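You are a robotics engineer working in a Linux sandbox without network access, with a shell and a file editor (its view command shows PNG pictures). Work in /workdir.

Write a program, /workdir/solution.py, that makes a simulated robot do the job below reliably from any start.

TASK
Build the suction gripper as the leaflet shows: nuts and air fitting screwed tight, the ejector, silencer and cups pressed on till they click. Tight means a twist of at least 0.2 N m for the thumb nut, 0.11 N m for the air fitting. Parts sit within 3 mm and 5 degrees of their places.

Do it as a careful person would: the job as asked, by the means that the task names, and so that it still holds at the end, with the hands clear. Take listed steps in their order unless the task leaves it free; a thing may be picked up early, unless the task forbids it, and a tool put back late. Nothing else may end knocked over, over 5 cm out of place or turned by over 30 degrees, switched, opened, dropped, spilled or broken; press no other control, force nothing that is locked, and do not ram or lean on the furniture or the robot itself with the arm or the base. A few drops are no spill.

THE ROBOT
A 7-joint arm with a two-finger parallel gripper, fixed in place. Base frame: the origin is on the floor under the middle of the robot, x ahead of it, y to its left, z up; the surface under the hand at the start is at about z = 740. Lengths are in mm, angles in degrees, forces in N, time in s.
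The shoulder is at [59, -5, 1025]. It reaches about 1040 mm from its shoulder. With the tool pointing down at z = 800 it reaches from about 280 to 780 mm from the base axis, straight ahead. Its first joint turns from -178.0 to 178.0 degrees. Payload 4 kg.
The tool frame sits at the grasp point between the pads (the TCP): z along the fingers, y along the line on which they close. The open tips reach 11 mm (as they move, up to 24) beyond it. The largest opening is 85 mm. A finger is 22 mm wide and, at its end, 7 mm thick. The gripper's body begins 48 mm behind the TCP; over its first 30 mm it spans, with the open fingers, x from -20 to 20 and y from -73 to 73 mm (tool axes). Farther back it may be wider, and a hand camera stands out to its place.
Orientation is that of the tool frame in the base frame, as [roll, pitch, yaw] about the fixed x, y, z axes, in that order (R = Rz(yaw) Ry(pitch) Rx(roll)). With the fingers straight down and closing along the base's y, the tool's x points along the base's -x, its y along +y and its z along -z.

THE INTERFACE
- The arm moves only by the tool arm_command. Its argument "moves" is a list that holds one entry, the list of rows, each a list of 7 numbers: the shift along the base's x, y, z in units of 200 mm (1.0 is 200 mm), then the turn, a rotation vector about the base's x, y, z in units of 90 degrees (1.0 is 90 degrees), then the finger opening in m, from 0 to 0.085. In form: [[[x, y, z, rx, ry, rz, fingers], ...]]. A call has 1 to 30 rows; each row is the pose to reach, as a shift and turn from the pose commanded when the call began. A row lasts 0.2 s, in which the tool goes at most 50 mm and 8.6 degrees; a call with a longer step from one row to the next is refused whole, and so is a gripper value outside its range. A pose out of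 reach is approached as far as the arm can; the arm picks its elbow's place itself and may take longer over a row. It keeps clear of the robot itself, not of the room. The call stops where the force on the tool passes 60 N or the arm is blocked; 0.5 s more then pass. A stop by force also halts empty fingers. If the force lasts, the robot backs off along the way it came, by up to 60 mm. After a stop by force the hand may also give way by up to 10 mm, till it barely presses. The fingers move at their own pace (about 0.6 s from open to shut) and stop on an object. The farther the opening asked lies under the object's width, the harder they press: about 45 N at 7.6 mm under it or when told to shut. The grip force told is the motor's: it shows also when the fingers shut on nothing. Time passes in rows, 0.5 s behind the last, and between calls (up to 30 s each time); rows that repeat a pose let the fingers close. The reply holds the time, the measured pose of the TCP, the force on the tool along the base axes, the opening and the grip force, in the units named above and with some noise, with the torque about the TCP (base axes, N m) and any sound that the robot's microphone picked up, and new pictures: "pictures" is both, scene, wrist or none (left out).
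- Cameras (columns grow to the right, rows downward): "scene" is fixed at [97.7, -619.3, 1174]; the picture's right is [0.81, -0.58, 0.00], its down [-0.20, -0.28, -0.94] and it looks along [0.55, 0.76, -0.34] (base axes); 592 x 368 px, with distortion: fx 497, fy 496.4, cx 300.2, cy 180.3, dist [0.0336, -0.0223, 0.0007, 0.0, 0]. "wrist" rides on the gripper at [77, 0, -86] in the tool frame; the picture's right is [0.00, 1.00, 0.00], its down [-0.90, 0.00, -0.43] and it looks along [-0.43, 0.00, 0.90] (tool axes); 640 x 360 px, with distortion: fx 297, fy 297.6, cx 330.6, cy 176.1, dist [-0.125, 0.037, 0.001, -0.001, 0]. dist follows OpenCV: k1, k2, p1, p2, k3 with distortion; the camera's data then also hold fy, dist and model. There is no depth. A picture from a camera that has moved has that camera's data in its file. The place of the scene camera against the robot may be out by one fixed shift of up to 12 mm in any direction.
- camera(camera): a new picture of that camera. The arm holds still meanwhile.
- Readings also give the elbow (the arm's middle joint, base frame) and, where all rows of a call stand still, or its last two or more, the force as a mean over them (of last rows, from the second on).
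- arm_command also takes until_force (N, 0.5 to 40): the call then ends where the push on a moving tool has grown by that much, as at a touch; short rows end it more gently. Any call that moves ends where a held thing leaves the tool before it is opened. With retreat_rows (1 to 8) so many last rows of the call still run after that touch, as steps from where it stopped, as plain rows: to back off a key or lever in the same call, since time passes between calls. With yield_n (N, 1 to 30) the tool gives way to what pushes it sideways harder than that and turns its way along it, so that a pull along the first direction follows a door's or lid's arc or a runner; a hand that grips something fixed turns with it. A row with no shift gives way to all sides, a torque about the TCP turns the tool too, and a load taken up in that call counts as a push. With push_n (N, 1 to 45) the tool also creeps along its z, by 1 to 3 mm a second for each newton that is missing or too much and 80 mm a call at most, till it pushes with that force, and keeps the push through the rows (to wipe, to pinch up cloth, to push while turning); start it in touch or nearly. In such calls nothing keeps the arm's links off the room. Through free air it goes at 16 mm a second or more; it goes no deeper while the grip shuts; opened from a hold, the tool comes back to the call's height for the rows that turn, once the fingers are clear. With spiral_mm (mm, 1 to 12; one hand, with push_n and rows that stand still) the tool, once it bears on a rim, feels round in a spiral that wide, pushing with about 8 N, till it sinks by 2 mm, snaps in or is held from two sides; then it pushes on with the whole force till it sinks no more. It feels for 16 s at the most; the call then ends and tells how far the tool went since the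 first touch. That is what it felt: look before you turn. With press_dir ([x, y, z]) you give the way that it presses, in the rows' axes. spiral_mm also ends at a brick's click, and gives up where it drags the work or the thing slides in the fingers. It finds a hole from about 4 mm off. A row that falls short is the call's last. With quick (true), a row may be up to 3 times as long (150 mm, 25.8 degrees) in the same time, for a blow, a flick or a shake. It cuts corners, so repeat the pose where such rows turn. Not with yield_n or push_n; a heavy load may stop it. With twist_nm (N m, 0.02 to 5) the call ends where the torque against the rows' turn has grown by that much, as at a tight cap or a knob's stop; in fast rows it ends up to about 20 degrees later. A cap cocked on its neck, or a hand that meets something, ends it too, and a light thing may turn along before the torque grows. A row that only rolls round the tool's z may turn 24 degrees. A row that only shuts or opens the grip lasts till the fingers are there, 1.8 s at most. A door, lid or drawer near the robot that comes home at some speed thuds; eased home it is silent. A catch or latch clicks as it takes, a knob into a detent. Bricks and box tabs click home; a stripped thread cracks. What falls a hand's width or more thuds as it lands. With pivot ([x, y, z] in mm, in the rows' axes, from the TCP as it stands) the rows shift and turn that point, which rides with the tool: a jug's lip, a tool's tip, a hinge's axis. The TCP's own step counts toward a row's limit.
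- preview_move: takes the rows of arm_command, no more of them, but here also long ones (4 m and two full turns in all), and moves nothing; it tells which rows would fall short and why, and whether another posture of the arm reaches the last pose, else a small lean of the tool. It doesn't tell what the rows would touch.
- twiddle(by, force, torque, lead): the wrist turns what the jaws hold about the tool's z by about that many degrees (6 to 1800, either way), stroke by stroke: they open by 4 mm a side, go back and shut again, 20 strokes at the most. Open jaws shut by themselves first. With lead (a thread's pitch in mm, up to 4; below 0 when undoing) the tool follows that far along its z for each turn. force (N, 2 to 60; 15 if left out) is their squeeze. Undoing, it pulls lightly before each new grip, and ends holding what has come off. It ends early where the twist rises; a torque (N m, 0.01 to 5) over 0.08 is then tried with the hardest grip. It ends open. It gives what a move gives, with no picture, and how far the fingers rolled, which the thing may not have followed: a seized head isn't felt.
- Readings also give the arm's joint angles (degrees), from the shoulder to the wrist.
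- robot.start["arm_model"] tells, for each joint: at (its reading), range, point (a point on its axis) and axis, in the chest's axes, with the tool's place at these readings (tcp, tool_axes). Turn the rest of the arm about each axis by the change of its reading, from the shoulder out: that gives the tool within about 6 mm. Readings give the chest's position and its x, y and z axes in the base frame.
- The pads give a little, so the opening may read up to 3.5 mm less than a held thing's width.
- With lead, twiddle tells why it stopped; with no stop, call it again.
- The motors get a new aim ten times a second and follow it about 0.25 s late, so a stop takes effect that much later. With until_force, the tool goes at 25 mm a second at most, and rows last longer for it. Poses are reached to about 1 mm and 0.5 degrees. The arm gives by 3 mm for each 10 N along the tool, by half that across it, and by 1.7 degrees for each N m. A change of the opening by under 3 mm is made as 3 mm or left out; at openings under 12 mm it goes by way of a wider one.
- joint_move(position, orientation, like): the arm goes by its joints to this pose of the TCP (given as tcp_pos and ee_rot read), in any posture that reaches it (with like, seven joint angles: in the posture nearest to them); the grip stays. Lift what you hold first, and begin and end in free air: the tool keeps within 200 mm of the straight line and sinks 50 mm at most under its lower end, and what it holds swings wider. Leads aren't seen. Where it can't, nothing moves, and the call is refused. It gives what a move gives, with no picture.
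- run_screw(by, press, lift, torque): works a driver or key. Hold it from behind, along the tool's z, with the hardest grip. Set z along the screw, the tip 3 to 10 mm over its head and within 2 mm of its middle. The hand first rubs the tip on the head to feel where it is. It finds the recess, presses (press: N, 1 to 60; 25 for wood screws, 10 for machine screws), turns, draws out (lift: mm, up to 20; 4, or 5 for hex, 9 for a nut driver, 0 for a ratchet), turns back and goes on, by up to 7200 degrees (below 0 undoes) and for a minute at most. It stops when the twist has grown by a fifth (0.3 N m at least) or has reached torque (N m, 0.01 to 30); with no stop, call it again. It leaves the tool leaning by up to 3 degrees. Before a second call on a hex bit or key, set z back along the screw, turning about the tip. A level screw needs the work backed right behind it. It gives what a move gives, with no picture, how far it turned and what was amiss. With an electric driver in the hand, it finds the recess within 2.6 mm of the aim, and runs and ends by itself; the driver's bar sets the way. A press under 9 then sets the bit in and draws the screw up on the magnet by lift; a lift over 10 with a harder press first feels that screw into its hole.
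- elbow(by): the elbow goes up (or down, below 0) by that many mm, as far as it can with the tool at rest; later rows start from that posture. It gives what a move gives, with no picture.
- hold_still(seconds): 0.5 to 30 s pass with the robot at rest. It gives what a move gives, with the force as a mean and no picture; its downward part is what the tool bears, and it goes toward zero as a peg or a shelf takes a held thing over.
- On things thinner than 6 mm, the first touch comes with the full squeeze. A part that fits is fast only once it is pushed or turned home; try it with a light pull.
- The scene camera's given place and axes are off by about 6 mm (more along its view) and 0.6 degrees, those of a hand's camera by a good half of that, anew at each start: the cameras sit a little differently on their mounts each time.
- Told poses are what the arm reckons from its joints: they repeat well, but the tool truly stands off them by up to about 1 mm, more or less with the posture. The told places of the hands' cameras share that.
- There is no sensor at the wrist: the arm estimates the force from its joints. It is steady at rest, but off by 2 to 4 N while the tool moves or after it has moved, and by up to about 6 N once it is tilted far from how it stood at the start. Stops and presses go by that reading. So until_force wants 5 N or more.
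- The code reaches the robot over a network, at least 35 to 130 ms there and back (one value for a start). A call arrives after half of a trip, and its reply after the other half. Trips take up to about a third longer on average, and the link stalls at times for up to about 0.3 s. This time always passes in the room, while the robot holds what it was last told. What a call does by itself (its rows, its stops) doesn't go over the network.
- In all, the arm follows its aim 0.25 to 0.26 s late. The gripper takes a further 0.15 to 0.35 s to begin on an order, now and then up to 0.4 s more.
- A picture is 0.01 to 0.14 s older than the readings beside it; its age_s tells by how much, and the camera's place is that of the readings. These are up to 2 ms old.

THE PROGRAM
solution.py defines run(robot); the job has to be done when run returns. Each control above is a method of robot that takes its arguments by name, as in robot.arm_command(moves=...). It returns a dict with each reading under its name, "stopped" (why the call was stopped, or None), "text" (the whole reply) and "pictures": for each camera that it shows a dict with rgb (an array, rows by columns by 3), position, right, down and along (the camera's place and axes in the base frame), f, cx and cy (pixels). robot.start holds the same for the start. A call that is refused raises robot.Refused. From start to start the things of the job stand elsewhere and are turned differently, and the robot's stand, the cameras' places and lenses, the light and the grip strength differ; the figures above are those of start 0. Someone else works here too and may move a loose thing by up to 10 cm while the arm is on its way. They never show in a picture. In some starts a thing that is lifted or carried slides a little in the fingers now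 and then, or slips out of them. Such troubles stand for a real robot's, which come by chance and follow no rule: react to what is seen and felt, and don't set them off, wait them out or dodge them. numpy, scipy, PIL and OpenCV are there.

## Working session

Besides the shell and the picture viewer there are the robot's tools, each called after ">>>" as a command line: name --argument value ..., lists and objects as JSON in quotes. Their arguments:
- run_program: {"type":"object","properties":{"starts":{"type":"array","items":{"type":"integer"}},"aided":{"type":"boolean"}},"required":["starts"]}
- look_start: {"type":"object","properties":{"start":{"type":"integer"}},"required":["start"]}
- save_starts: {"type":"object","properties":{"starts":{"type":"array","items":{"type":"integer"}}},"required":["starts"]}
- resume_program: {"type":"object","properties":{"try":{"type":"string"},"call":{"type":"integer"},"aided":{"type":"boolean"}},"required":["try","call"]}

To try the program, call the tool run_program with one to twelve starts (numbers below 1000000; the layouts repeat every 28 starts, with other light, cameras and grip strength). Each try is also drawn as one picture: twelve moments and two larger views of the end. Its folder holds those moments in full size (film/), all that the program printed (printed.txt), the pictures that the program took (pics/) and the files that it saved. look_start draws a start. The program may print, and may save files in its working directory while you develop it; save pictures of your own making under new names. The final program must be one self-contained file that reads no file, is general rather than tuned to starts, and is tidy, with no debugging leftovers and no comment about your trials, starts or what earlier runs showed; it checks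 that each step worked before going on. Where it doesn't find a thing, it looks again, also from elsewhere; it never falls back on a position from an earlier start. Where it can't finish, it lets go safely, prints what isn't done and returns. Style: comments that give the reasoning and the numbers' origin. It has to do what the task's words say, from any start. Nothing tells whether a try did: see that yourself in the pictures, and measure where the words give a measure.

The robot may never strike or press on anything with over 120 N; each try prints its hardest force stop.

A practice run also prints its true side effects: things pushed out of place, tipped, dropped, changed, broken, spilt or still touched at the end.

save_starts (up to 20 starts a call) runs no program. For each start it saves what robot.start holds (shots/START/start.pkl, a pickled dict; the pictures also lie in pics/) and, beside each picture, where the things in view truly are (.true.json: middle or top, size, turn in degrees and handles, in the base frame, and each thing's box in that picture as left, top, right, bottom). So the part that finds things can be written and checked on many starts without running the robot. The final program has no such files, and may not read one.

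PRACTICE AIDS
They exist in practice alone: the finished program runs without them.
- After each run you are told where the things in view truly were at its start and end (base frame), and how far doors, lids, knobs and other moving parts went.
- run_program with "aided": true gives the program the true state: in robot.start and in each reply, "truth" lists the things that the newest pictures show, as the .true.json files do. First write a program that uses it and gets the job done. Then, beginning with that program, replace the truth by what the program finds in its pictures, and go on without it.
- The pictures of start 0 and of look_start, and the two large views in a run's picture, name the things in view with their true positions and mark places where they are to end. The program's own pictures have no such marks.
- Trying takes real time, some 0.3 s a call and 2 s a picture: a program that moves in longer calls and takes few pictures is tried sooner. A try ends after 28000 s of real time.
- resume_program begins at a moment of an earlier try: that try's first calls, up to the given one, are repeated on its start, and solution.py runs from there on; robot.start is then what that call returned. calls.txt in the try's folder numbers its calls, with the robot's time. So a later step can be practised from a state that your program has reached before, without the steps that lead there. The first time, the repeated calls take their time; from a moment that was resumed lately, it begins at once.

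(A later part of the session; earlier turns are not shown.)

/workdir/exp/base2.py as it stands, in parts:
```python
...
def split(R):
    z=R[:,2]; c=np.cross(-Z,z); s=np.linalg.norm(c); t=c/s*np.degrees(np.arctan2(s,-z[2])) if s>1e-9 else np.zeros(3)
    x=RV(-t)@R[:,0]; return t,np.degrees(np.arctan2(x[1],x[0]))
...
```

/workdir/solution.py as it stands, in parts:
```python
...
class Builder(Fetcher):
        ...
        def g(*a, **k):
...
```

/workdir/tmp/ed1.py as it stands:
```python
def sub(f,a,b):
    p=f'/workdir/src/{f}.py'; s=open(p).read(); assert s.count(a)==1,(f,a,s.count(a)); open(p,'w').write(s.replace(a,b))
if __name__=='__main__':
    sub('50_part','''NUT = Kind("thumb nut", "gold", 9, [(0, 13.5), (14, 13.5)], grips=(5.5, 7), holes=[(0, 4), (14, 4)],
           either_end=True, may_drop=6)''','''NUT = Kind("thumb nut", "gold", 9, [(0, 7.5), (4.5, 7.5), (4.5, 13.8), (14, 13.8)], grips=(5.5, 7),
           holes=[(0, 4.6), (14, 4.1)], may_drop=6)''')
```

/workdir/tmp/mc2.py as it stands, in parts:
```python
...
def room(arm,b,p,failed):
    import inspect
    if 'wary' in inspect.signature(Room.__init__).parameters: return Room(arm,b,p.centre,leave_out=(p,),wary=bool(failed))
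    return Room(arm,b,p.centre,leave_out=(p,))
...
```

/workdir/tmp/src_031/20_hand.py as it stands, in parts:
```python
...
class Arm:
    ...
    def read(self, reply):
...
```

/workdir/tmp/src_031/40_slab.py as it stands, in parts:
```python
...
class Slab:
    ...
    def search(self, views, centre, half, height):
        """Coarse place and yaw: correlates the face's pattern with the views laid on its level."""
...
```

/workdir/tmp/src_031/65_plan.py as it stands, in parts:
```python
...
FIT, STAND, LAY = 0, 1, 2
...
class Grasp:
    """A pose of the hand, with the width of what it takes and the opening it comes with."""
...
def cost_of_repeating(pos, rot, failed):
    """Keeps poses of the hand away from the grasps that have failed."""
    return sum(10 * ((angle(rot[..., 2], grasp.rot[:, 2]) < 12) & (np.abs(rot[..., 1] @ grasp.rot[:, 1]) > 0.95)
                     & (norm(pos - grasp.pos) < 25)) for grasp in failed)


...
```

```bash
cd /workdir/runs && python3 - <<'E'
import glob,re,collections
L={'filter':14,'stem':58,'thumb nut':14,'air fitting':32,'ejector':55,'silencer':30,'cup':30}
R=collections.defaultdict(list)
for f in sorted(glob.glob('0[123]*/log.txt')):
    if f<'017': continue
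    ls=open(f).read().split('\n')
    for i,l in enumerate(ls):
        m=re.search(r'> take <([a-z ]+) \[.*<G2 .*lean(\d+) .* w(\d+)/(\d+) c([\d.]+)',l)
        if m and abs(int(m[3])-L[m[1]])<1 and int(m[4])-int(m[3])==11:
            w=None; bad=''
            for k in ls[i+1:i+22]:
                q=re.search(r'arm_c 1  .* w([\d.]+) g([\d.]+)',k)
                if q and w is None: w=q[1]
                if '!!' in k: bad=k.strip()[3:60]; break
                if '> inspect' in k: break
            R[m[1]].append((f[:-8],m[2],m[5],w,bad))
for k,v in R.items():
    print(k)
    for x in v: print('  ',*x)
E
```

```text
air fitting
   020_start21 11 36.9 32.7 
   020_start25 40 45.1 31.6 
   020_start96 10 35.5 31.6 
   021_start124 10 35.5 31.7 
   021_start133 10 36.9 31.5 
   025_start208 10 35.5 31.9 
   026_start208 10 35.5 31.9 
   026_start245 10 37.4 31.6 
   031_start389 40 69.7 34.1 take Mishap('the fingers do not hold what they should')
   031_start389 10 101.6 33.5 
   031_start417 20 68.8 33.9 
   031_start445 40 69.1 34.0 take Mishap('the fingers do not hold what they should')
   031_start445 20 98.3 34.0 take Mishap('the fingers do not hold what they should')
   031_start445 40 103.3 33.6 
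filter
   026_start245 30 44.5 15.1 
ejector
   030_start288 40 52.8 0.0 take Mishap('the fingers do not hold what they should')
   030_start288 40 161.1 55.2 
   031_start374 20 37.3 0.0 take Mishap('the fingers do not hold what they should')
   031_start374 20 35.9 54.8 
   031_start402 20 37.4 56.0 
```

```bash
cd /workdir/runs && grep -n "STEP\|!!\|> take\|> hover\|found" 031_start373/log.txt | cut -c1-200 | sed -n 1,150p
```

```text
1:=== STEP 0 take_stock
44:found 191s <cup [506.9 -21.9 765.4] ax[  0   0 100] s0.50> <cup [ 520.6 -156.5  765.4] ax[  0   0 100] s0.50> <cup [ 640.8 -136.5  765.4] ax[  0   0 100] s0.49> <cup [ 735.3 -145.5  755.3] ax[  0  
45:=== STEP 1 fit filter (-32, 4.5)
57:  found 7s <filter [434.1 391.7 756.9] ax[  0   0 100] s0.56> | gone filter
60: > take <filter [434.1 391.7 756.9] ax[  0   0 100] s0.56> <G0 [434.1 391.7 780.4] lean0 yaw-60 w15/28 c0.0 d0.0>
66:> hover filter (-32, 4.5)
75: [filt 0.19] [filt 0.34]=== STEP 2 fit filter (32, 4.5)
86:  found 2s <filter [645.1 342.3 757. ] ax[  0   0 100] s0.56> | gone filter
89: > take <filter [645.1 342.3 757. ] ax[  0   0 100] s0.56> <G0 [645.1 342.3 780.4] lean0 yaw-75 w15/28 c0.3 d0.0>
95:> hover filter (32, 4.5)
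104: [filt 0.32] [filt 0.63]=== STEP 3 fit filter (-32, -47.5)
114:  found 3s <filter [698.5 425.1 756.9] ax[  0   0 100] s0.58> <filter [652.7 448.  747.1] ax[  0   0 100] s0.46> | gone filter filter
117: > take <filter [698.5 425.1 756.9] ax[  0   0 100] s0.58> <G1 [698.1 424.6 778.4] lean20 yaw45 w15/28 c14.0 d0.1>
134:  found 2s <thumb nut [516.  366.6 757.2] ax[  0   0 100] s0.68> <filter [448.3 383.3 756.9] ax[  0   0 100] s0.56> | gone thumb nut filter
137: > take <filter [448.3 383.3 756.9] ax[  0   0 100] s0.56> <G0 [448.3 383.3 780.4] lean0 yaw-60 w15/28 c0.0 d0.0>
143:> hover filter (-32, -47.5)
152: [filt 0.19] [filt 0.46]=== STEP 4 fit filter (32, -47.5)
161:  found 2s <filter [652.4 448.3 747.1] ax[  0   0 100] s0.47> <stem [599.8 465.2 766.9] ax[ 0 70 72] s0.33> | gone filter stem
164: > take <filter [652.4 448.3 747.1] ax[  0   0 100] s0.47> <G1 [652.4 444.9 768.6] lean30 yaw-90 w15/28 c16.1 d0.0>
181:  found 4s <thumb nut [515.9 366.6 757.2] ax[  0   0 100] s0.71> <filter [447.7 383.7 756.9] ax[  0   0 100] s0.55> | gone thumb nut filter
184: > take <filter [447.7 383.7 756.9] ax[  0   0 100] s0.55> <G0 [447.7 383.7 780.4] lean0 yaw-60 w15/28 c0.0 d0.0>
190:> hover filter (32, -47.5)
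199: [filt 0.28] [filt 0.53]=== STEP 5 fit stem (-32, 4.5)
211:  found 2s <stem [715.9 196.3 779.3] ax[  0   0 100] s0.60> | gone stem
214: > take <stem [715.9 196.3 779.3] ax[  0   0 100] s0.60> <G0 [715.9 196.3 798.6] lean0 yaw30 w12/25 c0.9 d0.0>
220:> hover stem (-32, 4.5)
229: [stem 1.00]=== STEP 6 fit stem (32, 4.5)
240:  found 12s <stem [710.  298.  779.2] ax[  0   0 100] s0.58> | gone stem
243: > take <stem [710.  298.  779.2] ax[  0   0 100] s0.58> <G0 [710.  298.  798.5] lean0 yaw-75 w12/25 c3.0 d0.0>
249:> hover stem (32, 4.5)
258: [stem 1.00]=== STEP 7 fit stem (-32, -47.5)
268:  found 4s <stem [599.9 464.5 766.3] ax[-2 72 69] s0.32> | gone stem
271: > take <stem [599.9 464.5 766.3] ax[-2 72 69] s0.32> <G1 [600.  458.3 783.6] lean14 yaw91 w12/25 c13.3 d0.0>
289:  found 4s <thumb nut [516.3 366.3 757.2] ax[  0   0 100] s0.67> <stem [449.2 383.1 779.1] ax[  0   0 100] s0.49> | gone thumb nut stem
292: > take <stem [449.2 383.1 779.1] ax[  0   0 100] s0.49> <G0 [449.2 383.1 798.4] lean0 yaw-60 w12/25 c0.0 d0.0>
298:> hover stem (-32, -47.5)
357: !! enter Mishap('the part does not find its seat')
359:=== STEP 8 clear_up
376: found 4s <thumb nut [512.  121.9 757.3] ax[  0   0 100] s0.45> | gone thumb nut
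381: found 2s <thumb nut [516.2 366.9 757.2] ax[  0   0 100] s0.44> <stem [448.  384.5 779.1] ax[  0   0 100] s0.33> | gone thumb nut stem
382:=== STEP 9 fit stem (-32, -47.5)
392:  found 2s <thumb nut [516.3 366.4 757.2] ax[  0   0 100] s0.67> <stem [448.1 384.  779.1] ax[  0   0 100] s0.48> | gone thumb nut stem stem
395: > take <stem [448.1 384.  779.1] ax[  0   0 100] s0.48> <G0 [448.1 384.  798.4] lean0 yaw-60 w12/25 c0.0 d0.0>
401:> hover stem (-32, -47.5)
410: [stem 1.00]=== STEP 10 fit stem (32, -47.5)
426:  found 32s <cup [ 640.7 -136.8  765.4] ax[  0   0 100] s0.50> <cup [506.9 -22.  765.4] ax[  0   0 100] s0.50> <cup [ 520.6 -156.6  765.4] ax[  0   0 100] s0.49> <cup [ 735.6 -146.   755.3] ax[  0
433:  found 2s <stem [518.3 493.4 749.2] ax[  3  99 -16] s0.26> | gone stem
436: > take <stem [518.3 493.4 749.2] ax[  3  99 -16] s0.26> <G2 [518.2 489.6 769.1] lean11 yaw88 w12/25 c24.2 d0.0>
454:  found 2s <thumb nut [516.  366.5 757.2] ax[  0   0 100] s0.68> <stem [450.3 385.7 759.2] ax[-31  94 -16] s0.37> | gone thumb nut stem
457: > take <stem [450.3 385.7 759.2] ax[-31  94 -16] s0.37> <G1 [447.2 395.  777.4] lean39 yaw109 w12/25 c14.2 d0.0>
474:  found 2s <thumb nut [516.  366.7 757.2] ax[  0   0 100] s0.65> <stem [447.3 384.2 779.1] ax[  0   0 100] s0.47> | gone thumb nut stem
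477: > take <stem [447.3 384.2 779.1] ax[  0   0 100] s0.47> <G0 [447.3 384.2 798.4] lean0 yaw-60 w12/25 c0.0 d0.0>
483:> hover stem (32, -47.5)
493: [stem 1.00]=== STEP 11 fit_plate
581:  !! enter Mishap('the part does not find its seat')
587:=== STEP 12 clear_up
602: found 3s <thumb nut [511.6 122.  757.3] ax[  0   0 100] s0.44> | gone thumb nut
607: found 3s <thumb nut [511.7 121.5 757.3] ax[  0   0 100] s0.38> | gone thumb nut
608:=== STEP 13 fit_plate
622: !! lay_plate Mishap('stopped in row 4: the held thing left the tool; the commanded pose is now the measured one')
624:=== STEP 14 clear_up
652: found 3s <thumb nut [511.9 122.  757.3] ax[  0   0 100] s0.42> | gone thumb nut
657: found 3s <thumb nut [511.6 121.7 757.3] ax[  0   0 100] s0.46> | gone thumb nut
658:=== STEP 15 fit_plate
673: !! lay_plate Mishap('the plate or the manifold is not where it should be')
680:=== STEP 16 clear_up
695: found 3s <thumb nut [511.8 121.8 757.3] ax[  0   0 100] s0.44> | gone thumb nut
700: found 2s <thumb nut [512.  122.1 757.3] ax[  0   0 100] s0.50> | gone thumb nut
701:=== STEP 17 fit_plate
723:=== STEP 18 fit thumb nut (-78, -21.5)
733:  found 1s <thumb nut [516.  366.6 757.2] ax[  0   0 100] s0.52> | gone thumb nut
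736: > take <thumb nut [516.  366.6 757.2] ax[  0   0 100] s0.52> <G0 [516.  366.6 779.4] lean0 yaw-60 w28/41 c0.0 d0.0>
742:> hover thumb nut (-78, -21.5)
757: [thum 1.00]=== STEP 19 fit thumb nut (78, -21.5)
766:  found 2s <thumb nut [511.9 121.6 757.3] ax[  0   0 100] s0.51> | gone thumb nut
769: > take <thumb nut [511.9 121.6 757.3] ax[  0   0 100] s0.51> <G0 [511.9 121.6 779.5] lean0 yaw-0 w28/41 c0.0 d0.0>
775:> hover thumb nut (78, -21.5)
790: [thum 1.00]=== STEP 20 fit air fitting (40, 41.5)
799:  found 1s <air fitting [412.4 -80.3 761.3] ax[ 46 -89   1] s0.45> | gone air fitting
802: > take <air fitting [412.4 -80.3 761.3] ax[ 46 -89   1] s0.45> <G1 [418.8 -92.8 775.8] lean50 yaw-63 w21/34 c13.1 d0.0>
820:  found 1s <air fitting [555.8 366.9 766.2] ax[  0   0 100] s0.47> | gone air fitting
823: > take <air fitting [555.8 366.9 766.2] ax[  0   0 100] s0.47> <G0 [555.8 366.9 794.2] lean0 yaw-60 w21/34 c0.0 d0.0>
829:> hover air fitting (40, 41.5)
843: [air  0.96]=== STEP 21 fit ejector (-40, 41.5)
852:  found 2s <cup [ 735.6 -145.4  755.3] ax[  0   0 100] s0.58> <cup [ 640.5 -136.5  765.4] ax[  0   0 100] s0.49> <ejector [ 691.  -143.3  761.2] ax[-56 -83   1] s0.51> | gone cup cup ejector
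859: > take <ejector [ 691.  -143.3  761.2] ax[-56 -83   1] s0.51> <G2 [ 688.8 -146.6  777.3] lean0 yaw56 w22/35 c28.3 d0.0>
876:  found 1s <ejector [501.6 365.5 761. ] ax[   0 -100    0] s0.53> | gone ejector
879: > take <ejector [501.6 365.5 761. ] ax[   0 -100    0] s0.53> <G1 [501.6 356.9 777.4] lean40 yaw-90 w22/35 c13.0 d0.0>
897:  found 1s <ejector [520.5 366.6 777.7] ax[  0   0 100] s0.34> | gone ejector
900: > take <ejector [520.5 366.6 777.7] ax[  0   0 100] s0.34> <G0 [520.5 366.6 808.2] lean0 yaw-60 w22/35 c0.0 d0.0>
906:> hover ejector (-40, 41.5)
920: [ejec 1.00]=== STEP 22 fit silencer (-40, 41.5)
929:  found 1s <cup [ 520.5 -156.5  765.4] ax[  0   0 100] s0.58> <silencer [ 467.5 -135.7  762. ] ax[48 87  0] s0.42> | gone cup silencer
932: > take <silencer [ 467.5 -135.7  762. ] ax[48 87  0] s0.42> <G1 [ 472.4 -126.9  779.3] lean30 yaw61 w23/36 c14.4 d0.0>
949:  found 1s <silencer [556.9 364.9 765.2] ax[  0   0 100] s0.34> | gone silencer
952: > take <silencer [556.9 364.9 765.2] ax[  0   0 100] s0.34> <G0 [556.9 364.9 786.2] lean0 yaw-60 w23/36 c0.0 d0.0>
958:> hover silencer (-40, 41.5)
972: [sile 1.00]=== STEP 23 fit cup (-32, 4.5)
984:  found 1s <cup [ 520.6 -156.6  765.4] ax[  0   0 100] s0.60> | gone cup
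987: > take <cup [ 520.6 -156.6  765.4] ax[  0   0 100] s0.60> <G0 [ 520.6 -156.6  785.8] lean0 yaw-120 w32/45 c0.0 d0.0>
993:> hover cup (-32, 4.5)
1007: [cup 1.00]=== STEP 24 fit cup (32, 4.5)
1018:  found 1s <cup [506.6 -22.3 765.4] ax[  0   0 100] s0.58> | gone cup
1021: > take <cup [506.6 -22.3 765.4] ax[  0   0 100] s0.58> <G0 [506.6 -22.3 785.8] lean0 yaw-105 w32/45 c0.0 d0.0>
1027:> hover cup (32, 4.5)
1040: [cup 1.00]=== STEP 25 fit cup (-32, -47.5)
1050:  found 1s <cup [ 640.6 -136.4  765.4] ax[  0   0 100] s0.59> | gone cup
1053: > take <cup [ 640.6 -136.4  765.4] ax[  0   0 100] s0.59> <G0 [ 640.6 -136.4  785.8] lean0 yaw-120 w32/45 c0.0 d0.0>
1059:> hover cup (-32, -47.5)
1072: [cup 1.00]=== STEP 26 fit cup (32, -47.5)
1081:  found 2s <cup [ 735.5 -145.7  755.3] ax[  0   0 100] s0.52> | gone cup
1084: > take <cup [ 735.5 -145.7  755.3] ax[  0   0 100] s0.52> <G0 [ 735.5 -145.7  775.7] lean0 yaw-135 w32/45 c2.2 d0.0>
1090:> hover cup (32, -47.5)
1103: [cup 1.00]=== STEP 27 audit
1110: found 6s | gone
```

```bash
cd /workdir/tmp && python3 - <<'E'
from ed1 import sub
sub('65_plan','''    pos, rot, cost = (column[cover > 0] for column in (pos, rot, 40 + 0.03 * np.abs(lean) + 0.2 * np.abs(skew) - cover))
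    cost += cost_of_repeating(pos, rot, failed) + room.cost(pos, rot, width, width + 11)
    k = cost.argmin()
    return Grasp(pos[k], rot[k], width, width + 11, cost[k], LAY) if np.isfinite(cost[k]) else None
''','''    pos, rot, lean, skew, cover = (column[cover > 0] for column in (pos, rot, np.abs(lean), np.abs(skew), cover))
    cost = 40 + 0.03 * lean + 0.2 * skew - cover + cost_of_repeating(pos, rot, failed)
    cost += room.cost(pos, rot, width, width + 11)
    k = cost.argmin()
    # A part that stays askew between the pads spans some 2 mm more at 14 degrees.
    return Grasp(pos[k], rot[k], width + 0.1 * skew[k], width + 11, cost[k], LAY) if np.isfinite(cost[k]) else None
''')
E
cd /workdir && awk 'length>120' src/*.py; sed -n 296,358p runs/031_start373/log.txt | cut -c1-150 | awk 'NR<12 || NR%3==0'; sed -n 494,530p runs/031_start373/log.txt | cut -c1-150
```

```text
  #145 t418.8 arm_c 1  [449.2 383.2 798.6] F [ 1.  -0.9 -1.2] w12.9 g36.8    
  #146 t420.0 arm_c 3  [449.3 383.4 811. ] F [ 0.9 -0.5 -2.3] w12.9 g36.6    
> hover stem (-32, -47.5)
 #147 t423.8 arm_c 14  [556.9 161.4 846.5] F [ 1.2  1.  -2.1] w12.9 g37.2  PIC  
 slab [95.  63.1] 1 [604.  129.1 788.3] yaw-90.18 tilt0.0 share0.75
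< hover ([556.6 161.3 836.6],.)
> enter [556.6 161.3 836.6] (7,12) 6 True
 #148 t424.8 arm_c 2  [556.6 161.1 846.7] F [ 3.   1.2 -2.2] w12.9 g36.7    
 #149 t427.4 arm_c 21 {'until_force': 6} [556.9 161.3 839.3] F [ 1.9 -0.5 -1.3] w12.9 g36.9    stopped in row 10: the force on the tool changed by as 
 #150 t428.4 arm_c 2  [557.  161.6 842.4] F [ 0.7 -0.6 -3.3] w12.9 g36.5    
 #151 t429.4 arm_c 2  [556.6 161.5 842.3] F [ 3.7 -0.3 -3.4] w12.9 g36.3    
 #152 t431.3 arm_c 18 {'until_force': 6} [556.2 161.4 839.4] F [ 0.8 -0.5 -1.3] w12.9 g37.3    stopped in row 6: the force on the tool changed by as m
 #155 t435.3 arm_c 18 {'until_force': 6} [556.3 160.9 839.3] F [ 3.3  1.  -2.4] w12.9 g37.3    stopped in row 7: the force on the tool changed by as m
 #158 t439.3 arm_c 18 {'until_force': 6} [556.8 161.6 839.3] F [ 0.2  0.7 -0.9] w12.9 g36.5    stopped in row 7: the force on the tool changed by as m
 #161 t443.3 arm_c 18 {'until_force': 6} [557.3 160.9 839.5] F [-1.7  0.7 -2.3] w12.9 g37.2    stopped in row 7: the force on the tool changed by as m
 #164 t447.2 arm_c 18 {'until_force': 6} [556.3 161.5 839.7] F [ 2.5 -0.9 -1. ] w12.9 g37.0    stopped in row 6: the force on the tool changed by as m
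 #167 t451.4 arm_c 18 {'until_force': 6} [556.7 161.1 839.5] F [ 2.2  0.9 -1.9] w12.9 g37.3    stopped in row 7: the force on the tool changed by as m
 #170 t455.2 arm_c 18 {'until_force': 6} [556.6 161.6 839.2] F [ 0.2 -0.8 -0.6] w12.9 g37.3    stopped in row 6: the force on the tool changed by as m
 #173 t459.2 arm_c 18 {'until_force': 6} [556.9 162.4 839.4] F [-0.8 -2.3 -2.4] w12.9 g36.7    stopped in row 7: the force on the tool changed by as m
 #176 t463.1 arm_c 18 {'until_force': 6} [555.8 162.7 839.8] F [ 1.6 -0.7 -1.6] w12.9 g36.9    stopped in row 5: the force on the tool changed by as m
 #179 t467.1 arm_c 18 {'until_force': 6} [556.4 160.8 839.4] F [ 0.3  0.7 -1.1] w12.9 g36.8    stopped in row 7: the force on the tool changed by as m
 #182 t470.9 arm_c 18 {'until_force': 6} [556.6 160.2 839.4] F [ 0.2  1.4 -1.2] w12.9 g36.5    stopped in row 6: the force on the tool changed by as m
 #185 t474.8 arm_c 18 {'until_force': 6} [558.  161.1 839.6] F [ 0.5  0.5 -2.1] w12.9 g37.2    stopped in row 6: the force on the tool changed by as m
 #188 t478.8 arm_c 18 {'until_force': 6} [556.1 160.7 839.5] F [ 2.1  0.4 -2.3] w12.9 g36.3    stopped in row 7: the force on the tool changed by as m
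 #191 t482.9 arm_c 18 {'until_force': 6} [555.8 160.1 839.6] F [ 3.   1.  -4.4] w12.9 g36.7    stopped in row 7: the force on the tool changed by as m
 #194 t486.9 arm_c 18 {'until_force': 6} [557.3 161.1 839.3] F [-0.6  0.2 -2.7] w12.9 g36.6    stopped in row 6: the force on the tool changed by as m
 #197 t490.9 arm_c 18 {'until_force': 6} [557.3 161.4 839.4] F [-0.8 -1.3 -1.1] w12.9 g36.8    stopped in row 6: the force on the tool changed by as m
 #200 t494.7 arm_c 18 {'until_force': 6} [557.7 162.1 839.6] F [-1.8 -2.2 -1.1] w12.9 g36.8    stopped in row 6: the force on the tool changed by as m
PRINT Mishap: the part does not find its seat
> find_plate
 #278 t734.1 arm_c 14  [375.4  16.7 868.3] F [ 0.4 -0.6 -1.4] w85.0 g0.0  PIC  
 #279 t736.5 arm_c 8  [331.4 162.9 869. ] F [ 0.6  0.  -1.6] w85.0 g0.1  PIC  
 slab [92 38] 2 [399.2 105.4 760.9] yaw90.71 tilt22.6 share0.93
> grip_handle
 #280 t741.7 arm_c 15  [379.7 113.6 807.4] F [ 1.4 -1.5 -1.4] w26.9 g0.0    
 #281 t743.3 arm_c 5 {'until_force': 9} [384.8 113.8 794.9] F [ 0.4  0.  -2. ] w26.9 g0.1    
 #282 t745.1 arm_c 6 {'until_force': 8} [387.3 113.8 788.9] F [ 0.9 -1.1 -1.4] w26.9 g0.1    
 #283 t746.5 arm_c 1  [387.2 113.9 789. ] F [ 0.9 -0.8 -1.3] w12.1 g37.2    
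#284 t747.9 arm_c 4  [387.  113.7 804.1] F [ 0.4 -1.2 -4.5] w12.1 g36.4    
> lay_plate
 #285 t753.7 arm_c 23  [557.8 122.4 895.3] F [ 0.4 -0.5 -4. ] w12.1 g37.0    
 #286 t755.9 arm_c 8  [582.6 120.5 882.4] F [ 1.  -1.1 -3.8] w12.1 g36.9  PIC  
 slab [92 38] 1 [582.6 129.1 851.9] yaw-90.05 tilt0.0 share0.76
 slab [95.  63.1] 1 [603.8 129.  788.3] yaw-90.11 tilt0.0 share0.65
 > enter [582.2 120.4 875.8] (45,50)
  #287 t757.0 arm_c 2  [582.6 120.6 882.6] F [ 1.3 -0.7 -3.9] w12.1 g37.2    
  #288 t763.6 arm_c 30 {'until_force': 6} [582.  120.6 844.3] F [-0.2 -1.7 -4.6] w12.1 g37.5    
  #289 t766.8 arm_c 18 {'until_force': 6} [582.2 120.4 832.3] F [ 0.9 -1.4 -3.2] w12.1 g36.4    stopped in row 13: the force on the tool changed by as
  #290 t769.3 arm_c 9  [581.9 120.2 878.6] F [ 0.  -0.6 -3.1] w12.1 g36.2    
  #291 t770.3 arm_c 2  [583.2 120.  878.3] F [ 0.2 -0.5 -3.3] w12.1 g37.5    
  #292 t776.9 arm_c 30 {'until_force': 6} [583.9 120.7 839.8] F [ 0.7 -1.3 -3.3] w12.1 g36.7    
  #293 t779.5 arm_c 15 {'until_force': 6} [583.4 120.4 832.2] F [-0.6 -1.4 -3.5] w12.1 g36.8    stopped in row 10: the force on the tool changed by as
  #294 t781.9 arm_c 9  [583.7 120.4 879.3] F [ 1.   0.  -3.5] w12.1 g37.2    
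  #295 t783.0 arm_c 2  [582.  120.9 879.1] F [-0.7  0.  -4.4] w12.1 g36.4    
  #296 t789.6 arm_c 30 {'until_force': 6} [582.1 121.4 839.8] F [ 0.5 -1.8 -3. ] w12.1 g36.5    
  #297 t792.2 arm_c 15 {'until_force': 6} [582.5 121.8 832.3] F [-0.7 -1.  -2.2] w12.1 g36.5    stopped in row 10: the force on the tool changed by as
  #298 t794.6 arm_c 9  [582.  121.3 879.1] F [-0.3 -0.4 -5. ] w12.1 g37.1    
  #299 t795.9 arm_c 2  [582.1 119.4 878.4] F [ 0.   0.1 -3.6] w12.1 g37.1    
  #300 t802.6 arm_c 30 {'until_force': 6} [582.  120.1 840.5] F [ 2.2  1.2 -1.8] w12.1 g36.5    
  #301 t805.4 arm_c 15 {'until_force': 6} [582.4 119.9 832.3] F [ 0.9 -0.4 -4.5] w12.1 g36.3    stopped in row 11: the force on the tool changed by as
  #302 t807.9 arm_c 9  [582.3 118.8 878.5] F [ 1.1 -1.3 -4.9] w12.1 g36.6    
  #303 t808.9 arm_c 2  [581.2 120.9 878.8] F [ 1.1 -2.3 -3.3] w12.1 g37.1    
  #304 t815.5 arm_c 30 {'until_force': 6} [581.7 120.4 841.1] F [ 3.1  0.6 -2.4] w12.1 g37.1    
  #305 t818.2 arm_c 15 {'until_force': 6} [581.8 120.5 832.3] F [ 2.1  0.1 -3.5] w12.1 g37.0    stopped in row 10: the force on the tool changed by as
  #306 t820.6 arm_c 9  [580.8 120.7 879. ] F [ 0.8 -1.  -3.1] w12.1 g36.9    
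  #307 t821.6 arm_c 2  [581.1 119.8 878.9] F [ 0.2 -1.2 -3. ] w12.1 g36.7    
```

```bash
cd /workdir && cat src/30_view.py src/40_slab.py
```

```text
# ---------------------------------------------------------------- pictures

class Camera:
    """The hand camera: its lens, its mount (a Frame in tool axes, which the calibration corrects)
    and the colour that it gives to the grey board."""

    def __init__(self, picture, tool):
        self.focal = np.array([picture["f"], picture.get("fy", picture["f"])], np.float32)
        self.middle = np.array([picture["cx"], picture["cy"]], np.float32)
        self.dist = [float(k) for k in picture.get("dist", np.zeros(5))]
        axes = Rotation.from_matrix(np.column_stack([picture["right"], picture["down"], picture["along"]]))
        self.mount = self.told_mount = tool.to_local_frame(Frame(picture["position"], axes.as_matrix()))
        self.neutral = np.ones(3, np.float32)

    def pixels(self, local):
        depth = np.maximum(local[..., 2], 1.0)
        x, y = local[..., 0] / depth, local[..., 1] / depth
        k1, k2, p1, p2, k3 = self.dist
        r2 = np.minimum(x * x + y * y, 3.0)     # the polynomial is only good inside the picture
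        gain = 1 + r2 * (k1 + r2 * (k2 + r2 * k3))
        return np.stack([x * gain + 2 * p1 * x * y + p2 * (r2 + 2 * x * x),
                         y * gain + 2 * p2 * x * y + p1 * (r2 + 2 * y * y)], -1) * self.focal + self.middle

    def rays(self, pixels):
        matrix = np.array([[self.focal[0], 0, self.middle[0]], [0, self.focal[1], self.middle[1]], [0, 0, 1]])
        flat = cv2.undistortPoints(np.asarray(pixels, float).reshape(-1, 1, 2), matrix, np.array(self.dist))[:, 0]
        return unit(np.column_stack([flat, np.ones(len(flat))]))


class View:
    """A picture of the hand camera. Its pose is the tool's pose times the mount: the told place
    of the camera is up to 10 mm out."""

    def __init__(self, camera, rgb, tool, opening):
        self.camera, self.rgb, self.tool, self.opening = camera, np.ascontiguousarray(rgb), tool, opening
        self.grey = self.rgb.astype(np.float32).mean(-1)
        self.refresh()

    def refresh(self):
        """Takes up a new calibration."""
        self.eye = self.tool.to_base_frame(self.camera.mount)
        self.known_maps = {}
        self.free = np.ones(self.grey.shape, np.uint8)
        fingers = [self.tool.to_base(box_corners(box)) for box in hand_boxes(self.opening)[:12]]
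        self.free = cv2.erode(self.without(fingers), np.ones((7, 7), np.uint8))

    def project(self, points):
        return self.camera.pixels(self.eye.to_local(points))

    def without(self, covers):
        """The mask of the pixels that neither the fingers nor these convex bodies cover."""
        mask = self.free.copy()
        for corners in covers:
            cv2.fillConvexPoly(mask, cv2.convexHull(np.round(self.project(corners)).astype(np.int32)), 0)
        return mask

    def sees(self, points):
        """Whether points lie in the picture and off the fingers."""
        return sample(self.free, self.project(points), cv2.INTER_NEAREST) > 0

    def at(self, image, points):
        """An image's values where points show; NaN for those out of sight."""
        return np.where(self.sees(points), sample(image, self.project(points)), np.nan)

    def colour(self, name):
        """How surely each pixel has a colour, from 0 to 1. With the grey board as neutral, warmth
        is log(red / blue) and green is the log of green over the other two. The cups have a warmth
        of -1.2; the bench a green of 0.17, the ejector 0.55. The warm things differ in green over
        warmth: brass 0.3, bronze 0.16, orange cloth 0, the fitting's red ring -0.28."""
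        smooth = cv2.GaussianBlur(self.rgb.astype(np.float32), (0, 0), 0.6)
        r, g, b = cv2.split(np.log((smooth + 8) / self.camera.neutral))
        warmth, green = r - b, g - (r + b) / 2
        if name == "blue":
            return ramp(-warmth, 0.15, 0.95)
        if name == "green":
            return ramp(green, 0.2, 0.45) * ramp(warmth, 0.3, 0.1)
        if name == "bench":
            return ramp(green, 0.04, 0.13) * ramp(green, 0.42, 0.32) * ramp(np.abs(warmth), 0.45, 0.3)
        if name == "white":                  # it outshines the board, in strong light by only 30 %
            around = cv2.medianBlur(cv2.resize(self.grey, None, fx=0.25, fy=0.25).astype(np.uint8), 31)
            bright = (self.grey + 8) / (cv2.resize(around, self.grey.shape[::-1]).astype(np.float32) + 8)
            return ramp(bright, 1.0, 1.3) * ramp(np.hypot(warmth - 0.1, 3 * green), 0.5, 0.25)
        warm = ramp(warmth, 0.2, 0.95)
        weight = warm * warm * warm
        hue = cv2.blur(green * weight, (5, 5)) / (cv2.blur(warmth * weight, (5, 5)) + 1e-3)
        return warm * {"gold": ramp(hue, 0.19, 0.25),
                       "bronze": ramp(hue, 0.05, 0.11) * ramp(hue, 0.28, 0.22),
                       "red": ramp(hue, -0.08, -0.17)}[name]

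    def maps(self, name):
        """What the contours of a part are matched with: its colour, the brightness in steps of
        30 %, the bench's colour, and the mask of the pixels in sight."""
        if name not in self.known_maps:
            shade = np.log(cv2.GaussianBlur(self.grey, (0, 0), 0.6) + 15) / 0.3
            self.known_maps = {name: cv2.merge([self.colour(name), shade, self.colour("bench"),
                                                self.free.astype(np.float32)])}
        return self.known_maps[name]


def ramp(values, zero, one):
    return np.clip((values - zero) / (one - zero), 0, 1)


def sample(image, pixels, mode=cv2.INTER_LINEAR):
    """An image's values at pixels of any shape; 0 outside."""
    flat = np.asarray(pixels, np.float32).reshape(-1, 2)
    padded = np.concatenate([flat, np.zeros((-len(flat) % 1024 + 1024, 2), np.float32)])
    values = cv2.remap(image, padded.reshape(-1, 1024, 2), None, mode)
    return values.reshape(len(padded), -1)[:len(flat)].reshape(pixels.shape[:-1] + image.shape[2:])


def mean_of_seen(values):
    """The mean along the first axis without the NaNs; 0 where there is nothing else."""
    return np.nansum(values, 0) / np.maximum(np.sum(~np.isnan(values), 0), 1)


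def level_grid(centre, half, cell, height):
    """Points of a level grid; the first index runs along x, the second along y."""
    x, y = (np.arange(-(h // cell), h // cell + 1) * cell + c for c, h in zip(centre, half))
    return np.stack([*np.meshgrid(x, y, indexing="ij"), np.full((len(x), len(y)), float(height))], -1)


def disc(radius):
    return (norm(level_grid((0, 0), (radius, radius), 1, 0)) <= radius + 0.3).astype(np.uint8)


# ---------------------------------------------------------------- the board, the manifold, the plate

# Sizes here and below were measured in close-up pictures. Places on the manifold count from the
# middle of its top face, with x along its long side and y towards the ports.
BORES = [(-32, 4.5), (32, 4.5), (-32, -47.5), (32, -47.5)]
STUDS = [(-78, -21.5), (78, -21.5)]
VAC_PORT, AIR_PORT = (-40, 41.5), (40, 41.5)
PLATE_PLACE = (0, -21.5)
PLATE_HOME = (*PLATE_PLACE, 10)      # the middle of the plate's top face when it is on


def brightness(view):
    return view.grey


def off_bench(view):
    return 100 - 60 * view.colour("bench")


class Slab:
    """A block that is known by its top face: an outline and discs (x, y, z, radius, shade).
    `contrast` says how much brighter the face is than what lies round it, a disc's shade how much
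    brighter the disc is than the face. `blocks` are the boxes that stand on the face."""

    def __init__(self, half, thickness, contrast, discs=(), blocks=(), image=brightness):
        self.half, self.contrast, self.discs, self.image = np.array(half), contrast, discs, image
        self.boxes = np.array([(-half[0], half[0], -half[1], half[1], -thickness, 0), *blocks], float)
        self.frame = None
        points, outward, sign = [], [], []
        for k in (0, 1):
            for side in (-1, 1):
                for along in np.arange(3 - half[1 - k], half[1 - k] - 2, 4.0):
                    points.append([*np.roll([side * half[k], along], k), 0])
                    outward.append(side * np.eye(3)[k])
                    sign.append(-1 if contrast > 0 else 0)   # a dark block's sides are darker still
        for x, y, z, radius, shade in discs:
            for way in heading(np.arange(0, 360, 15)):
                points.append([x, y, z] + radius * way)
                outward.append(way)
                sign.append(-np.sign(shade))
        self.points, self.outward, self.sign = np.array(points), np.array(outward), np.array(sign)

    def at(self, place, height=0.0):
        return self.frame.to_base([*place, height])

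    def bodies(self):
        return [self.frame.to_base(box_corners(box)) for box in self.boxes]

    def search(self, views, centre, half, height):
        """Coarse place and yaw: correlates the face's pattern with the views laid on its level."""
        cell = self.half.max() / 48
        grid = level_grid(centre, half, cell, height)
        plans = [np.log(view.at(self.image(view), grid) + 10) for view in views]
        plan = mean_of_seen([plan - mean_of_seen(plan.ravel()) for plan in plans]).astype(np.float32)
        patch, best = level_grid((0, 0), (64 * cell, 64 * cell), cell, 0), -np.inf
        for yaw in range(0, 360, 4):
            local = (patch @ yawed(yaw))[..., :2]
            off = (np.abs(local) - self.half).max(-1) / cell
            pattern = self.contrast * balanced((off < 0) & (off > -5), (off > 0) & (off < 5))
            for x, y, _, radius, shade in self.discs:
                off = norm(local - [x, y]) - radius
                pattern += 2 * shade / len(self.discs) * balanced(off < 0, (off > 0) & (off < 6))
            score = cv2.filter2D(plan, -1, pattern.astype(np.float32), borderType=cv2.BORDER_CONSTANT)
            if score.max() > best:
                best = score.max()
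                self.frame = Frame(grid.reshape(-1, 3)[score.argmax()], yawed(yaw))

    def locate(self, views, centre, half, heights, doubt):
        """Searches at several heights and fits both ways round. Returns the best fit's share of edges."""
        frames = []
        for height in heights:
            self.search(views, centre, half, height)
            frames += self.frame.both_ways()
        return self.best_fit(frames, views, doubt)

    def best_fit(self, frames, views, doubt, covers=()):
        fits = []
        for self.frame in frames:
            fits.append((self.fit(views, doubt, (14, 10, 7, 5, 3, 2, 1.2), covers), self.frame))
        share, self.frame = max(fits, key=lambda fit: fit[0])
        return share

    def edges(self, view, image, visible, reach):
        """The contour points for which the view has an edge within `reach` mm: the points, the
        edges' pixels and normals, and how many points were in sight."""
        points, outward = self.frame.to_base(self.points), self.outward @ self.frame.axes.T
        pixels = view.project(points)
        tangents = unit(view.project(points + np.cross(self.frame.axes[:, 2], outward)) - pixels)
        normals = tangents[:, ::-1] * [1, -1]
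        normals *= np.sign(np.sum(normals * (view.project(points + outward) - pixels), -1))[:, None]
        span = max(2.5, reach * view.camera.focal[0] / norm(self.frame.origin - view.eye.origin))
        steps = np.arange(-span - 1, span + 1.01, 0.5)
        probes = pixels[:, None] + normals[:, None] * steps[:, None]
        shade = np.mean([sample(image, probes + k * tangents[:, None]) for k in (-1.2, 0, 1.2)], 0)
        slope = shade[:, 2:] - shade[:, :-2]
        slope = np.where(self.sign[:, None] == 0, np.abs(slope), slope * self.sign[:, None])
        # The steepest slope wins, nearer ones by preference; a parabola places it between the probes.
        rows, peak = np.arange(len(points)), np.argmax(slope * (1 - 0.5 * (steps[1:-1] / span) ** 2), 1)
        inner = np.clip(peak, 1, slope.shape[1] - 2)
        before, top, after = (slope[rows, inner + k] for k in (-1, 0, 1))
        between = np.clip(0.25 * (after - before) / np.maximum(2 * top - before - after, 1e-6), -0.5, 0.5)
        pixels = pixels + normals * (steps[inner + 1] + between)[:, None]
        seen = (sample(visible, probes, cv2.INTER_NEAREST) > 0).all(1)
        found = seen & (peak == inner) & (top > 1.5 + 0.03 * shade[rows, inner + 1])     # over the grain
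        return self.points[found], pixels[found], normals[found], seen.sum()

    def fit(self, views, doubt, reaches=(5, 2.5, 1.2), covers=(), mount_doubt=()):
        """Lays the contour onto the views' edges. `doubt` says how far the frame may be off (three
        shifts in mm, three turns in degrees); with `mount_doubt` the camera's mount is corrected
        as well. Returns the share of the visible contour that lies on an edge."""
        camera = views[0].camera
        first_frame, first_mount = self.frame, camera.mount
        images = [(view, self.image(view), view.without(covers)) for view in views]
        doubt = np.array([*doubt, *mount_doubt], float)
        step = np.zeros(len(doubt))

        def misses(step):
            frame = first_frame.nudged(step[:6])
            mount = first_mount.nudged(step[6:]) if mount_doubt else first_mount
            offsets = []
            for view, (points, pixels, normals, _) in zip(views, edges):
                expected = camera.pixels(mount.to_local(view.tool.to_local(frame.to_base(points))))
                offsets.append(np.sum((expected - pixels) * normals, -1))
            return np.concatenate(offsets)

        for reach in reaches:
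            edges = [self.edges(*image, reach) for image in images]
            step = robust_solve(misses, step, doubt, tolerance=0.4 * reach)
            self.frame = first_frame.nudged(step[:6])
            if mount_doubt:
                camera.mount = first_mount.nudged(step[6:])
                for view in views:
                    view.refresh()
        return np.sum(np.abs(misses(step)) < 1) / (20 + sum(edge[3] for edge in edges))


def balanced(plus, minus):
    """A pattern that measures the mean over one area less that over another."""
    return plus / plus.sum() - minus / minus.sum()


def robust_solve(misses, step, doubt, tolerance):
    """Gauss-Newton steps that give little weight to misses beyond the tolerance."""
    for _ in range(4):
        miss = misses(step)
        slopes = np.column_stack([(misses(step + e) - miss) / 0.01 for e in 0.01 * np.eye(len(step))])
        weighted = slopes.T / (1 + (miss / tolerance) ** 2) / 4    # neighbours' errors go together
        step = step - np.linalg.solve(weighted @ slopes + np.diag(doubt ** -2), weighted @ miss + step / doubt ** 2)
    return step


def new_board():
    """The kit board with its two racks and the plate's rails; its x points away from the robot."""
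    return Slab((165, 310), 10, 1.0, image=off_bench, blocks=[
        (-136, 136, 132, 164, 0, 8), (22, 136, -228, -194, 0, 8),
        (-151, -81, 51, 60, 0, 8), (-151, -81, -60, -51, 0, 8)])


def new_manifold():
    holes = [(*place, 0, 9, -1) for place in BORES] + [(*VAC_PORT, 0, 10, -1), (*AIR_PORT, 0, 7.7, -1)]
    return Slab((95, 63.1), 38, -0.5, holes + [(*place, 3.5, 10.8, 2) for place in STUDS],
                [(x - 4, x + 4, y - 4, y + 4, 0, 19) for x, y in STUDS])


def new_plate():
    holes = [(x, y - PLATE_PLACE[1], -0.8, 7.2, -1) for x, y in BORES] + [(x, 0, -0.8, 4.7, -1) for x, _ in STUDS]
    return Slab((92, 38), 6, 1.0, holes, [(-15, 15, -6, 6, 0, 18)])
```

```bash
cd /workdir && sed -n 116,290p src/50_part.py; ./build.sh; awk 'length>120' solution.py; python3 -m pyflakes solution.py 2>&1 | head; grep -n -i "truth\|open(\|pickle\|trial\|layout" solution.py
```

```text
class Part:
    """A part's middle and its axis, which points to the end that is to go up."""

    def __init__(self, kind, centre, axis, score=0.0):
        self.kind, self.centre, self.axis, self.score = kind, np.array(centre, float), unit(axis), score

    @property
    def stands(self):
        return self.axis[2] > 0.99999

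    @property
    def plausible(self):
        """True parts score 0.25 to 0.6; a lying stem less, as its steel hardly stands out."""
        return self.score > (0.08 if self.kind is STEM and not self.stands else 0.2)

    def to_base(self, frame):
        return Part(self.kind, frame.to_base(self.centre), frame.axes @ self.axis, self.score)

    def to_local(self, frame):
        return Part(self.kind, frame.to_local(self.centre), self.axis @ frame.axes, self.score)

    def at(self, height):
        return self.centre + np.multiply.outer(height - self.kind.length / 2, self.axis)

    def distance(self, points):
        """How far points lie outside the part."""
        along = np.clip((points - self.centre) @ self.axis, -self.kind.length / 2, self.kind.length / 2)
        off = points - self.centre - np.multiply.outer(along, self.axis)
        beyond = off @ self.axis
        across = np.sqrt(np.maximum(np.sum(off ** 2, -1) - beyond ** 2, 0))
        radius = self.kind.radius_at(np.clip(along + self.kind.length / 2, 0.01, self.kind.length - 0.01))
        return np.hypot(beyond, np.maximum(across - radius, 0))

    def showing(self, view):
        """How much of the part's colour a view has where its top would be; NaN if out of sight."""
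        height = min(self.kind.coloured[1], self.kind.length) - 2
        values = view.at(view.maps(self.kind.colour)[..., 0],
                         self.at(height) + 0.65 * self.kind.radius_at(height) * heading(np.arange(0, 360, 30)))
        return mean_of_seen(values) if np.isfinite(values).sum() > 3 else np.nan

    def surface(self, spacing=2.0):
        heights = np.union1d(np.arange(0, self.kind.length, spacing), self.kind.heights)
        first, second = basis(self.axis)
        ring = heading(np.arange(0, 360, 5 * spacing)) @ np.array([first, second, self.axis])
        return (self.at(heights)[:, None] + self.kind.radius_at(heights)[:, None, None] * ring).reshape(-1, 3)


class Fitter:
    """Fits one kind of part, which has to rest on the `ground` (a Relief), to some views."""

    # Stages of the search: (probe width, scatter) in mm.
    COARSE = [(4, 3), (3.5, 2.5), (3, 2), (2.5, 1.5), (2, 1.5), (2, 1), (1.5, 1), (1.5, 0.8), (1, 0.7)]
    FINE = [(1.2, 0.8), (1, 0.6), (1, 0.5), (0.8, 0.4), (0.8, 0.4), (0.8, 0.3), (0.8, 0.25), (0.8, 0.2)]

    def __init__(self, kind, views, ground):
        self.kind, self.views, self.ground = kind, views, ground

    def rims(self, centres, axes):
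        """Points on the part's rims, among them the lowest of each."""
        level = unit(np.cross(axes, UP + 1e-6))
        ring = heading(np.arange(0, 360, 45)) @ np.stack([level, np.cross(axes, level), axes], 1)
        middles = centres[:, None] + (self.kind.heights - self.kind.length / 2)[:, None] * axes[:, None]
        return (middles[:, :, None] + self.kind.radii[:, None, None] * ring[:, None]).reshape(len(centres), -1, 3)

    def misfit(self, centres, axes):
        """How far poses sink into the ground or float over it; its steps are known to 2 or 3 mm.
        Both halves of a part need a support, but the second may be a thing that is not mapped."""
        rims = self.rims(centres, axes)
        gaps = np.maximum(rims[..., 2] - self.ground.with_margin(3)[self.ground.cells(rims)], 0)
        ahead = np.sum((rims - centres[:, None]) * (axes * [1, 1, 0] + [1e-6, 0, 0])[:, None], -1) > 0
        first, second = np.sort([np.where(half, gaps, 99).min(1) for half in (ahead, ~ahead)], 0)
        return np.maximum(self.ground.rise(rims, -2), 0) + first + np.minimum(second, 8) / 3

    def scores(self, centres, axes, width):
        total, length = np.sum([self.kind.evidence(view, centres, axes, width) for view in self.views], 0)
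        return total - 0.03 * length * np.minimum(self.misfit(centres, axes), 10)

    def climb(self, centres, axes, stages, shifts=np.eye(3), swings=np.eye(3)):
        """Improves several poses side by side. At each stage it scatters trial poses round each one,
        along the given directions of shift and swing, and moves it to the mean of the best."""
        chance = np.random.default_rng(0)
        lever = np.hypot(self.kind.length / 2.5, self.kind.radius / 2)
        for width, scatter in stages:
            steps = chance.normal(0, scatter, (2, 20, 3))
            steps = np.hstack([steps, -steps])
            trial_centres = centres[:, None] + steps[0] @ shifts
            trial_axes = unit(axes[:, None] + steps[1] @ swings / lever)
            value = self.scores(trial_centres.reshape(-1, 3), trial_axes.reshape(-1, 3), width)
            best = np.argsort(-value.reshape(len(centres), -1))[:, :6, None]
            centres = np.take_along_axis(trial_centres, best, 1).mean(1)
            axes = unit(np.take_along_axis(trial_axes, best, 1).mean(1))
        return centres, axes

    def best(self, centres, axes):
        """The best of some poses as a Part. Its score is the evidence per length of contour."""
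        value = self.scores(centres, axes, 1.0)
        centre, axis = centres[value.argmax()], axes[value.argmax()]
        length = sum(self.kind.evidence(view, centre[None], axis[None], 1.0)[1][0] for view in self.views)
        if self.kind.either_end and axis[2] < 0:
            axis = -axis
        return Part(self.kind, centre, axis, value.max() / (length + 20))

    def from_spot(self, spot):
        """Fits a part, lying any way, whose coloured stretch was seen near `spot`."""
        kind, index = self.kind, np.arange(400)
        rise = 1 - index / 399 * (1 if kind.either_end else 2)
        axes = heading(137.508 * index) * np.sqrt(1 - rise ** 2)[:, None] + rise[:, None] * UP   # an even spiral
        centres = spot - (kind.mark - kind.length / 2) * axes
        sight = sum(unit(view.eye.origin - spot) for view in self.views)
        for _ in range(2):     # a spot is least sure along the line of sight
            centres = centres + self.ground.rise(self.rims(centres, axes), 0)[:, None] * sight / sight[2]
        value = self.scores(centres, axes, 3.0)
        seeds = []
        for _ in range(7):
            seeds.append(value.argmax())
            value[angle(axes, axes[seeds[-1]]) < 25] = -np.inf
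        part = self.best(*self.climb(centres[seeds], axes[seeds], self.COARSE))
        # Ends that look alike are told apart only in the fine fit, so it tries both ways round.
        part = self.best(*self.climb(np.array([part.centre] * 2), np.array([part.axis, -part.axis]), self.FINE))
        # A small tilt cannot last: the lowest thing to lean on tips a nut by 15 degrees.
        on_end, tilt = self.on_end(part.at(kind.mark)), angle(np.abs(part.axis), UP)
        if (norm(on_end.at(kind.mark) - part.at(kind.mark)) < kind.radius + 4
                and on_end.score > np.interp(tilt, [10, 13, 45], [0.6, 0.85, 1]) * part.score):
            return on_end
        return part

    def on_end(self, place):
        """Fits a part that stands near a place, upright or upside down."""
        foot = self.ground.with_margin(2)[self.ground.cells(place)]
        centres = np.array([[*place[:2], foot + self.kind.length / 2]] * 2)
        stages = self.COARSE[1::2] + self.FINE + self.FINE[-2:]
        return self.best(*self.climb(centres, np.array([UP, -UP]), stages, np.diag([1, 1, 0]), np.zeros((3, 3))))


def colour_spots(kind, views, lowest, highest):
    """Places in space where the views agree on a spot of a kind's colour and size, best first."""
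    images, lines = [], []
    for view in views:
        size = kind.spot * view.camera.focal[0] / (view.eye.origin[2] - lowest - 20)
        colour = view.maps(kind.colour)[..., 0] * view.free
        image = blurred(colour, size) - blurred(colour, 2 * size)
        images.append(image)
        rows, columns = np.nonzero((image > 0.07) & (image == cv2.dilate(image, np.ones((9, 9), np.uint8))))
        if len(rows):
            rays = view.camera.rays(np.column_stack([columns, rows])) @ view.eye.axes.T
            rays = rays[rays[:, 2] < -0.4]
            lengths = (np.arange(lowest, highest, 1.5) - view.eye.origin[2]) / rays[:, 2:]
            lines.append(view.eye.origin + rays[:, None] * lengths[..., None])
    if not lines:
        return []
    lines = np.vstack(lines)
    values = np.array([view.at(np.minimum(image, 0.3), lines) for view, image in zip(views, images)])
    second = np.sort(np.nan_to_num(values), 0)[-2]            # it takes two views to fix a place
    agreement = mean_of_seen(values) + second
    rows, best = np.arange(len(lines)), agreement.argmax(1)
    return [lines[row, best[row]] for row in np.argsort(-agreement[rows, best]) if second[row, best[row]] > 0.06]


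def blurred(image, size):
    """Nearly a Gaussian blur, at a cost that does not grow with its size."""
    width = 2 * int(size) + 1
    for _ in range(3):
        image = cv2.blur(image, (width, width))
    return image
2065 solution.py
python3.13: No module named pyflakes
808:        """Improves several poses side by side. At each stage it scatters trial poses round each one,
815:            trial_centres = centres[:, None] + steps[0] @ shifts
816:            trial_axes = unit(axes[:, None] + steps[1] @ swings / lever)
817:            value = self.scores(trial_centres.reshape(-1, 3), trial_axes.reshape(-1, 3), width)
819:            centres = np.take_along_axis(trial_centres, best, 1).mean(1)
820:            axes = unit(np.take_along_axis(trial_axes, best, 1).mean(1))
```

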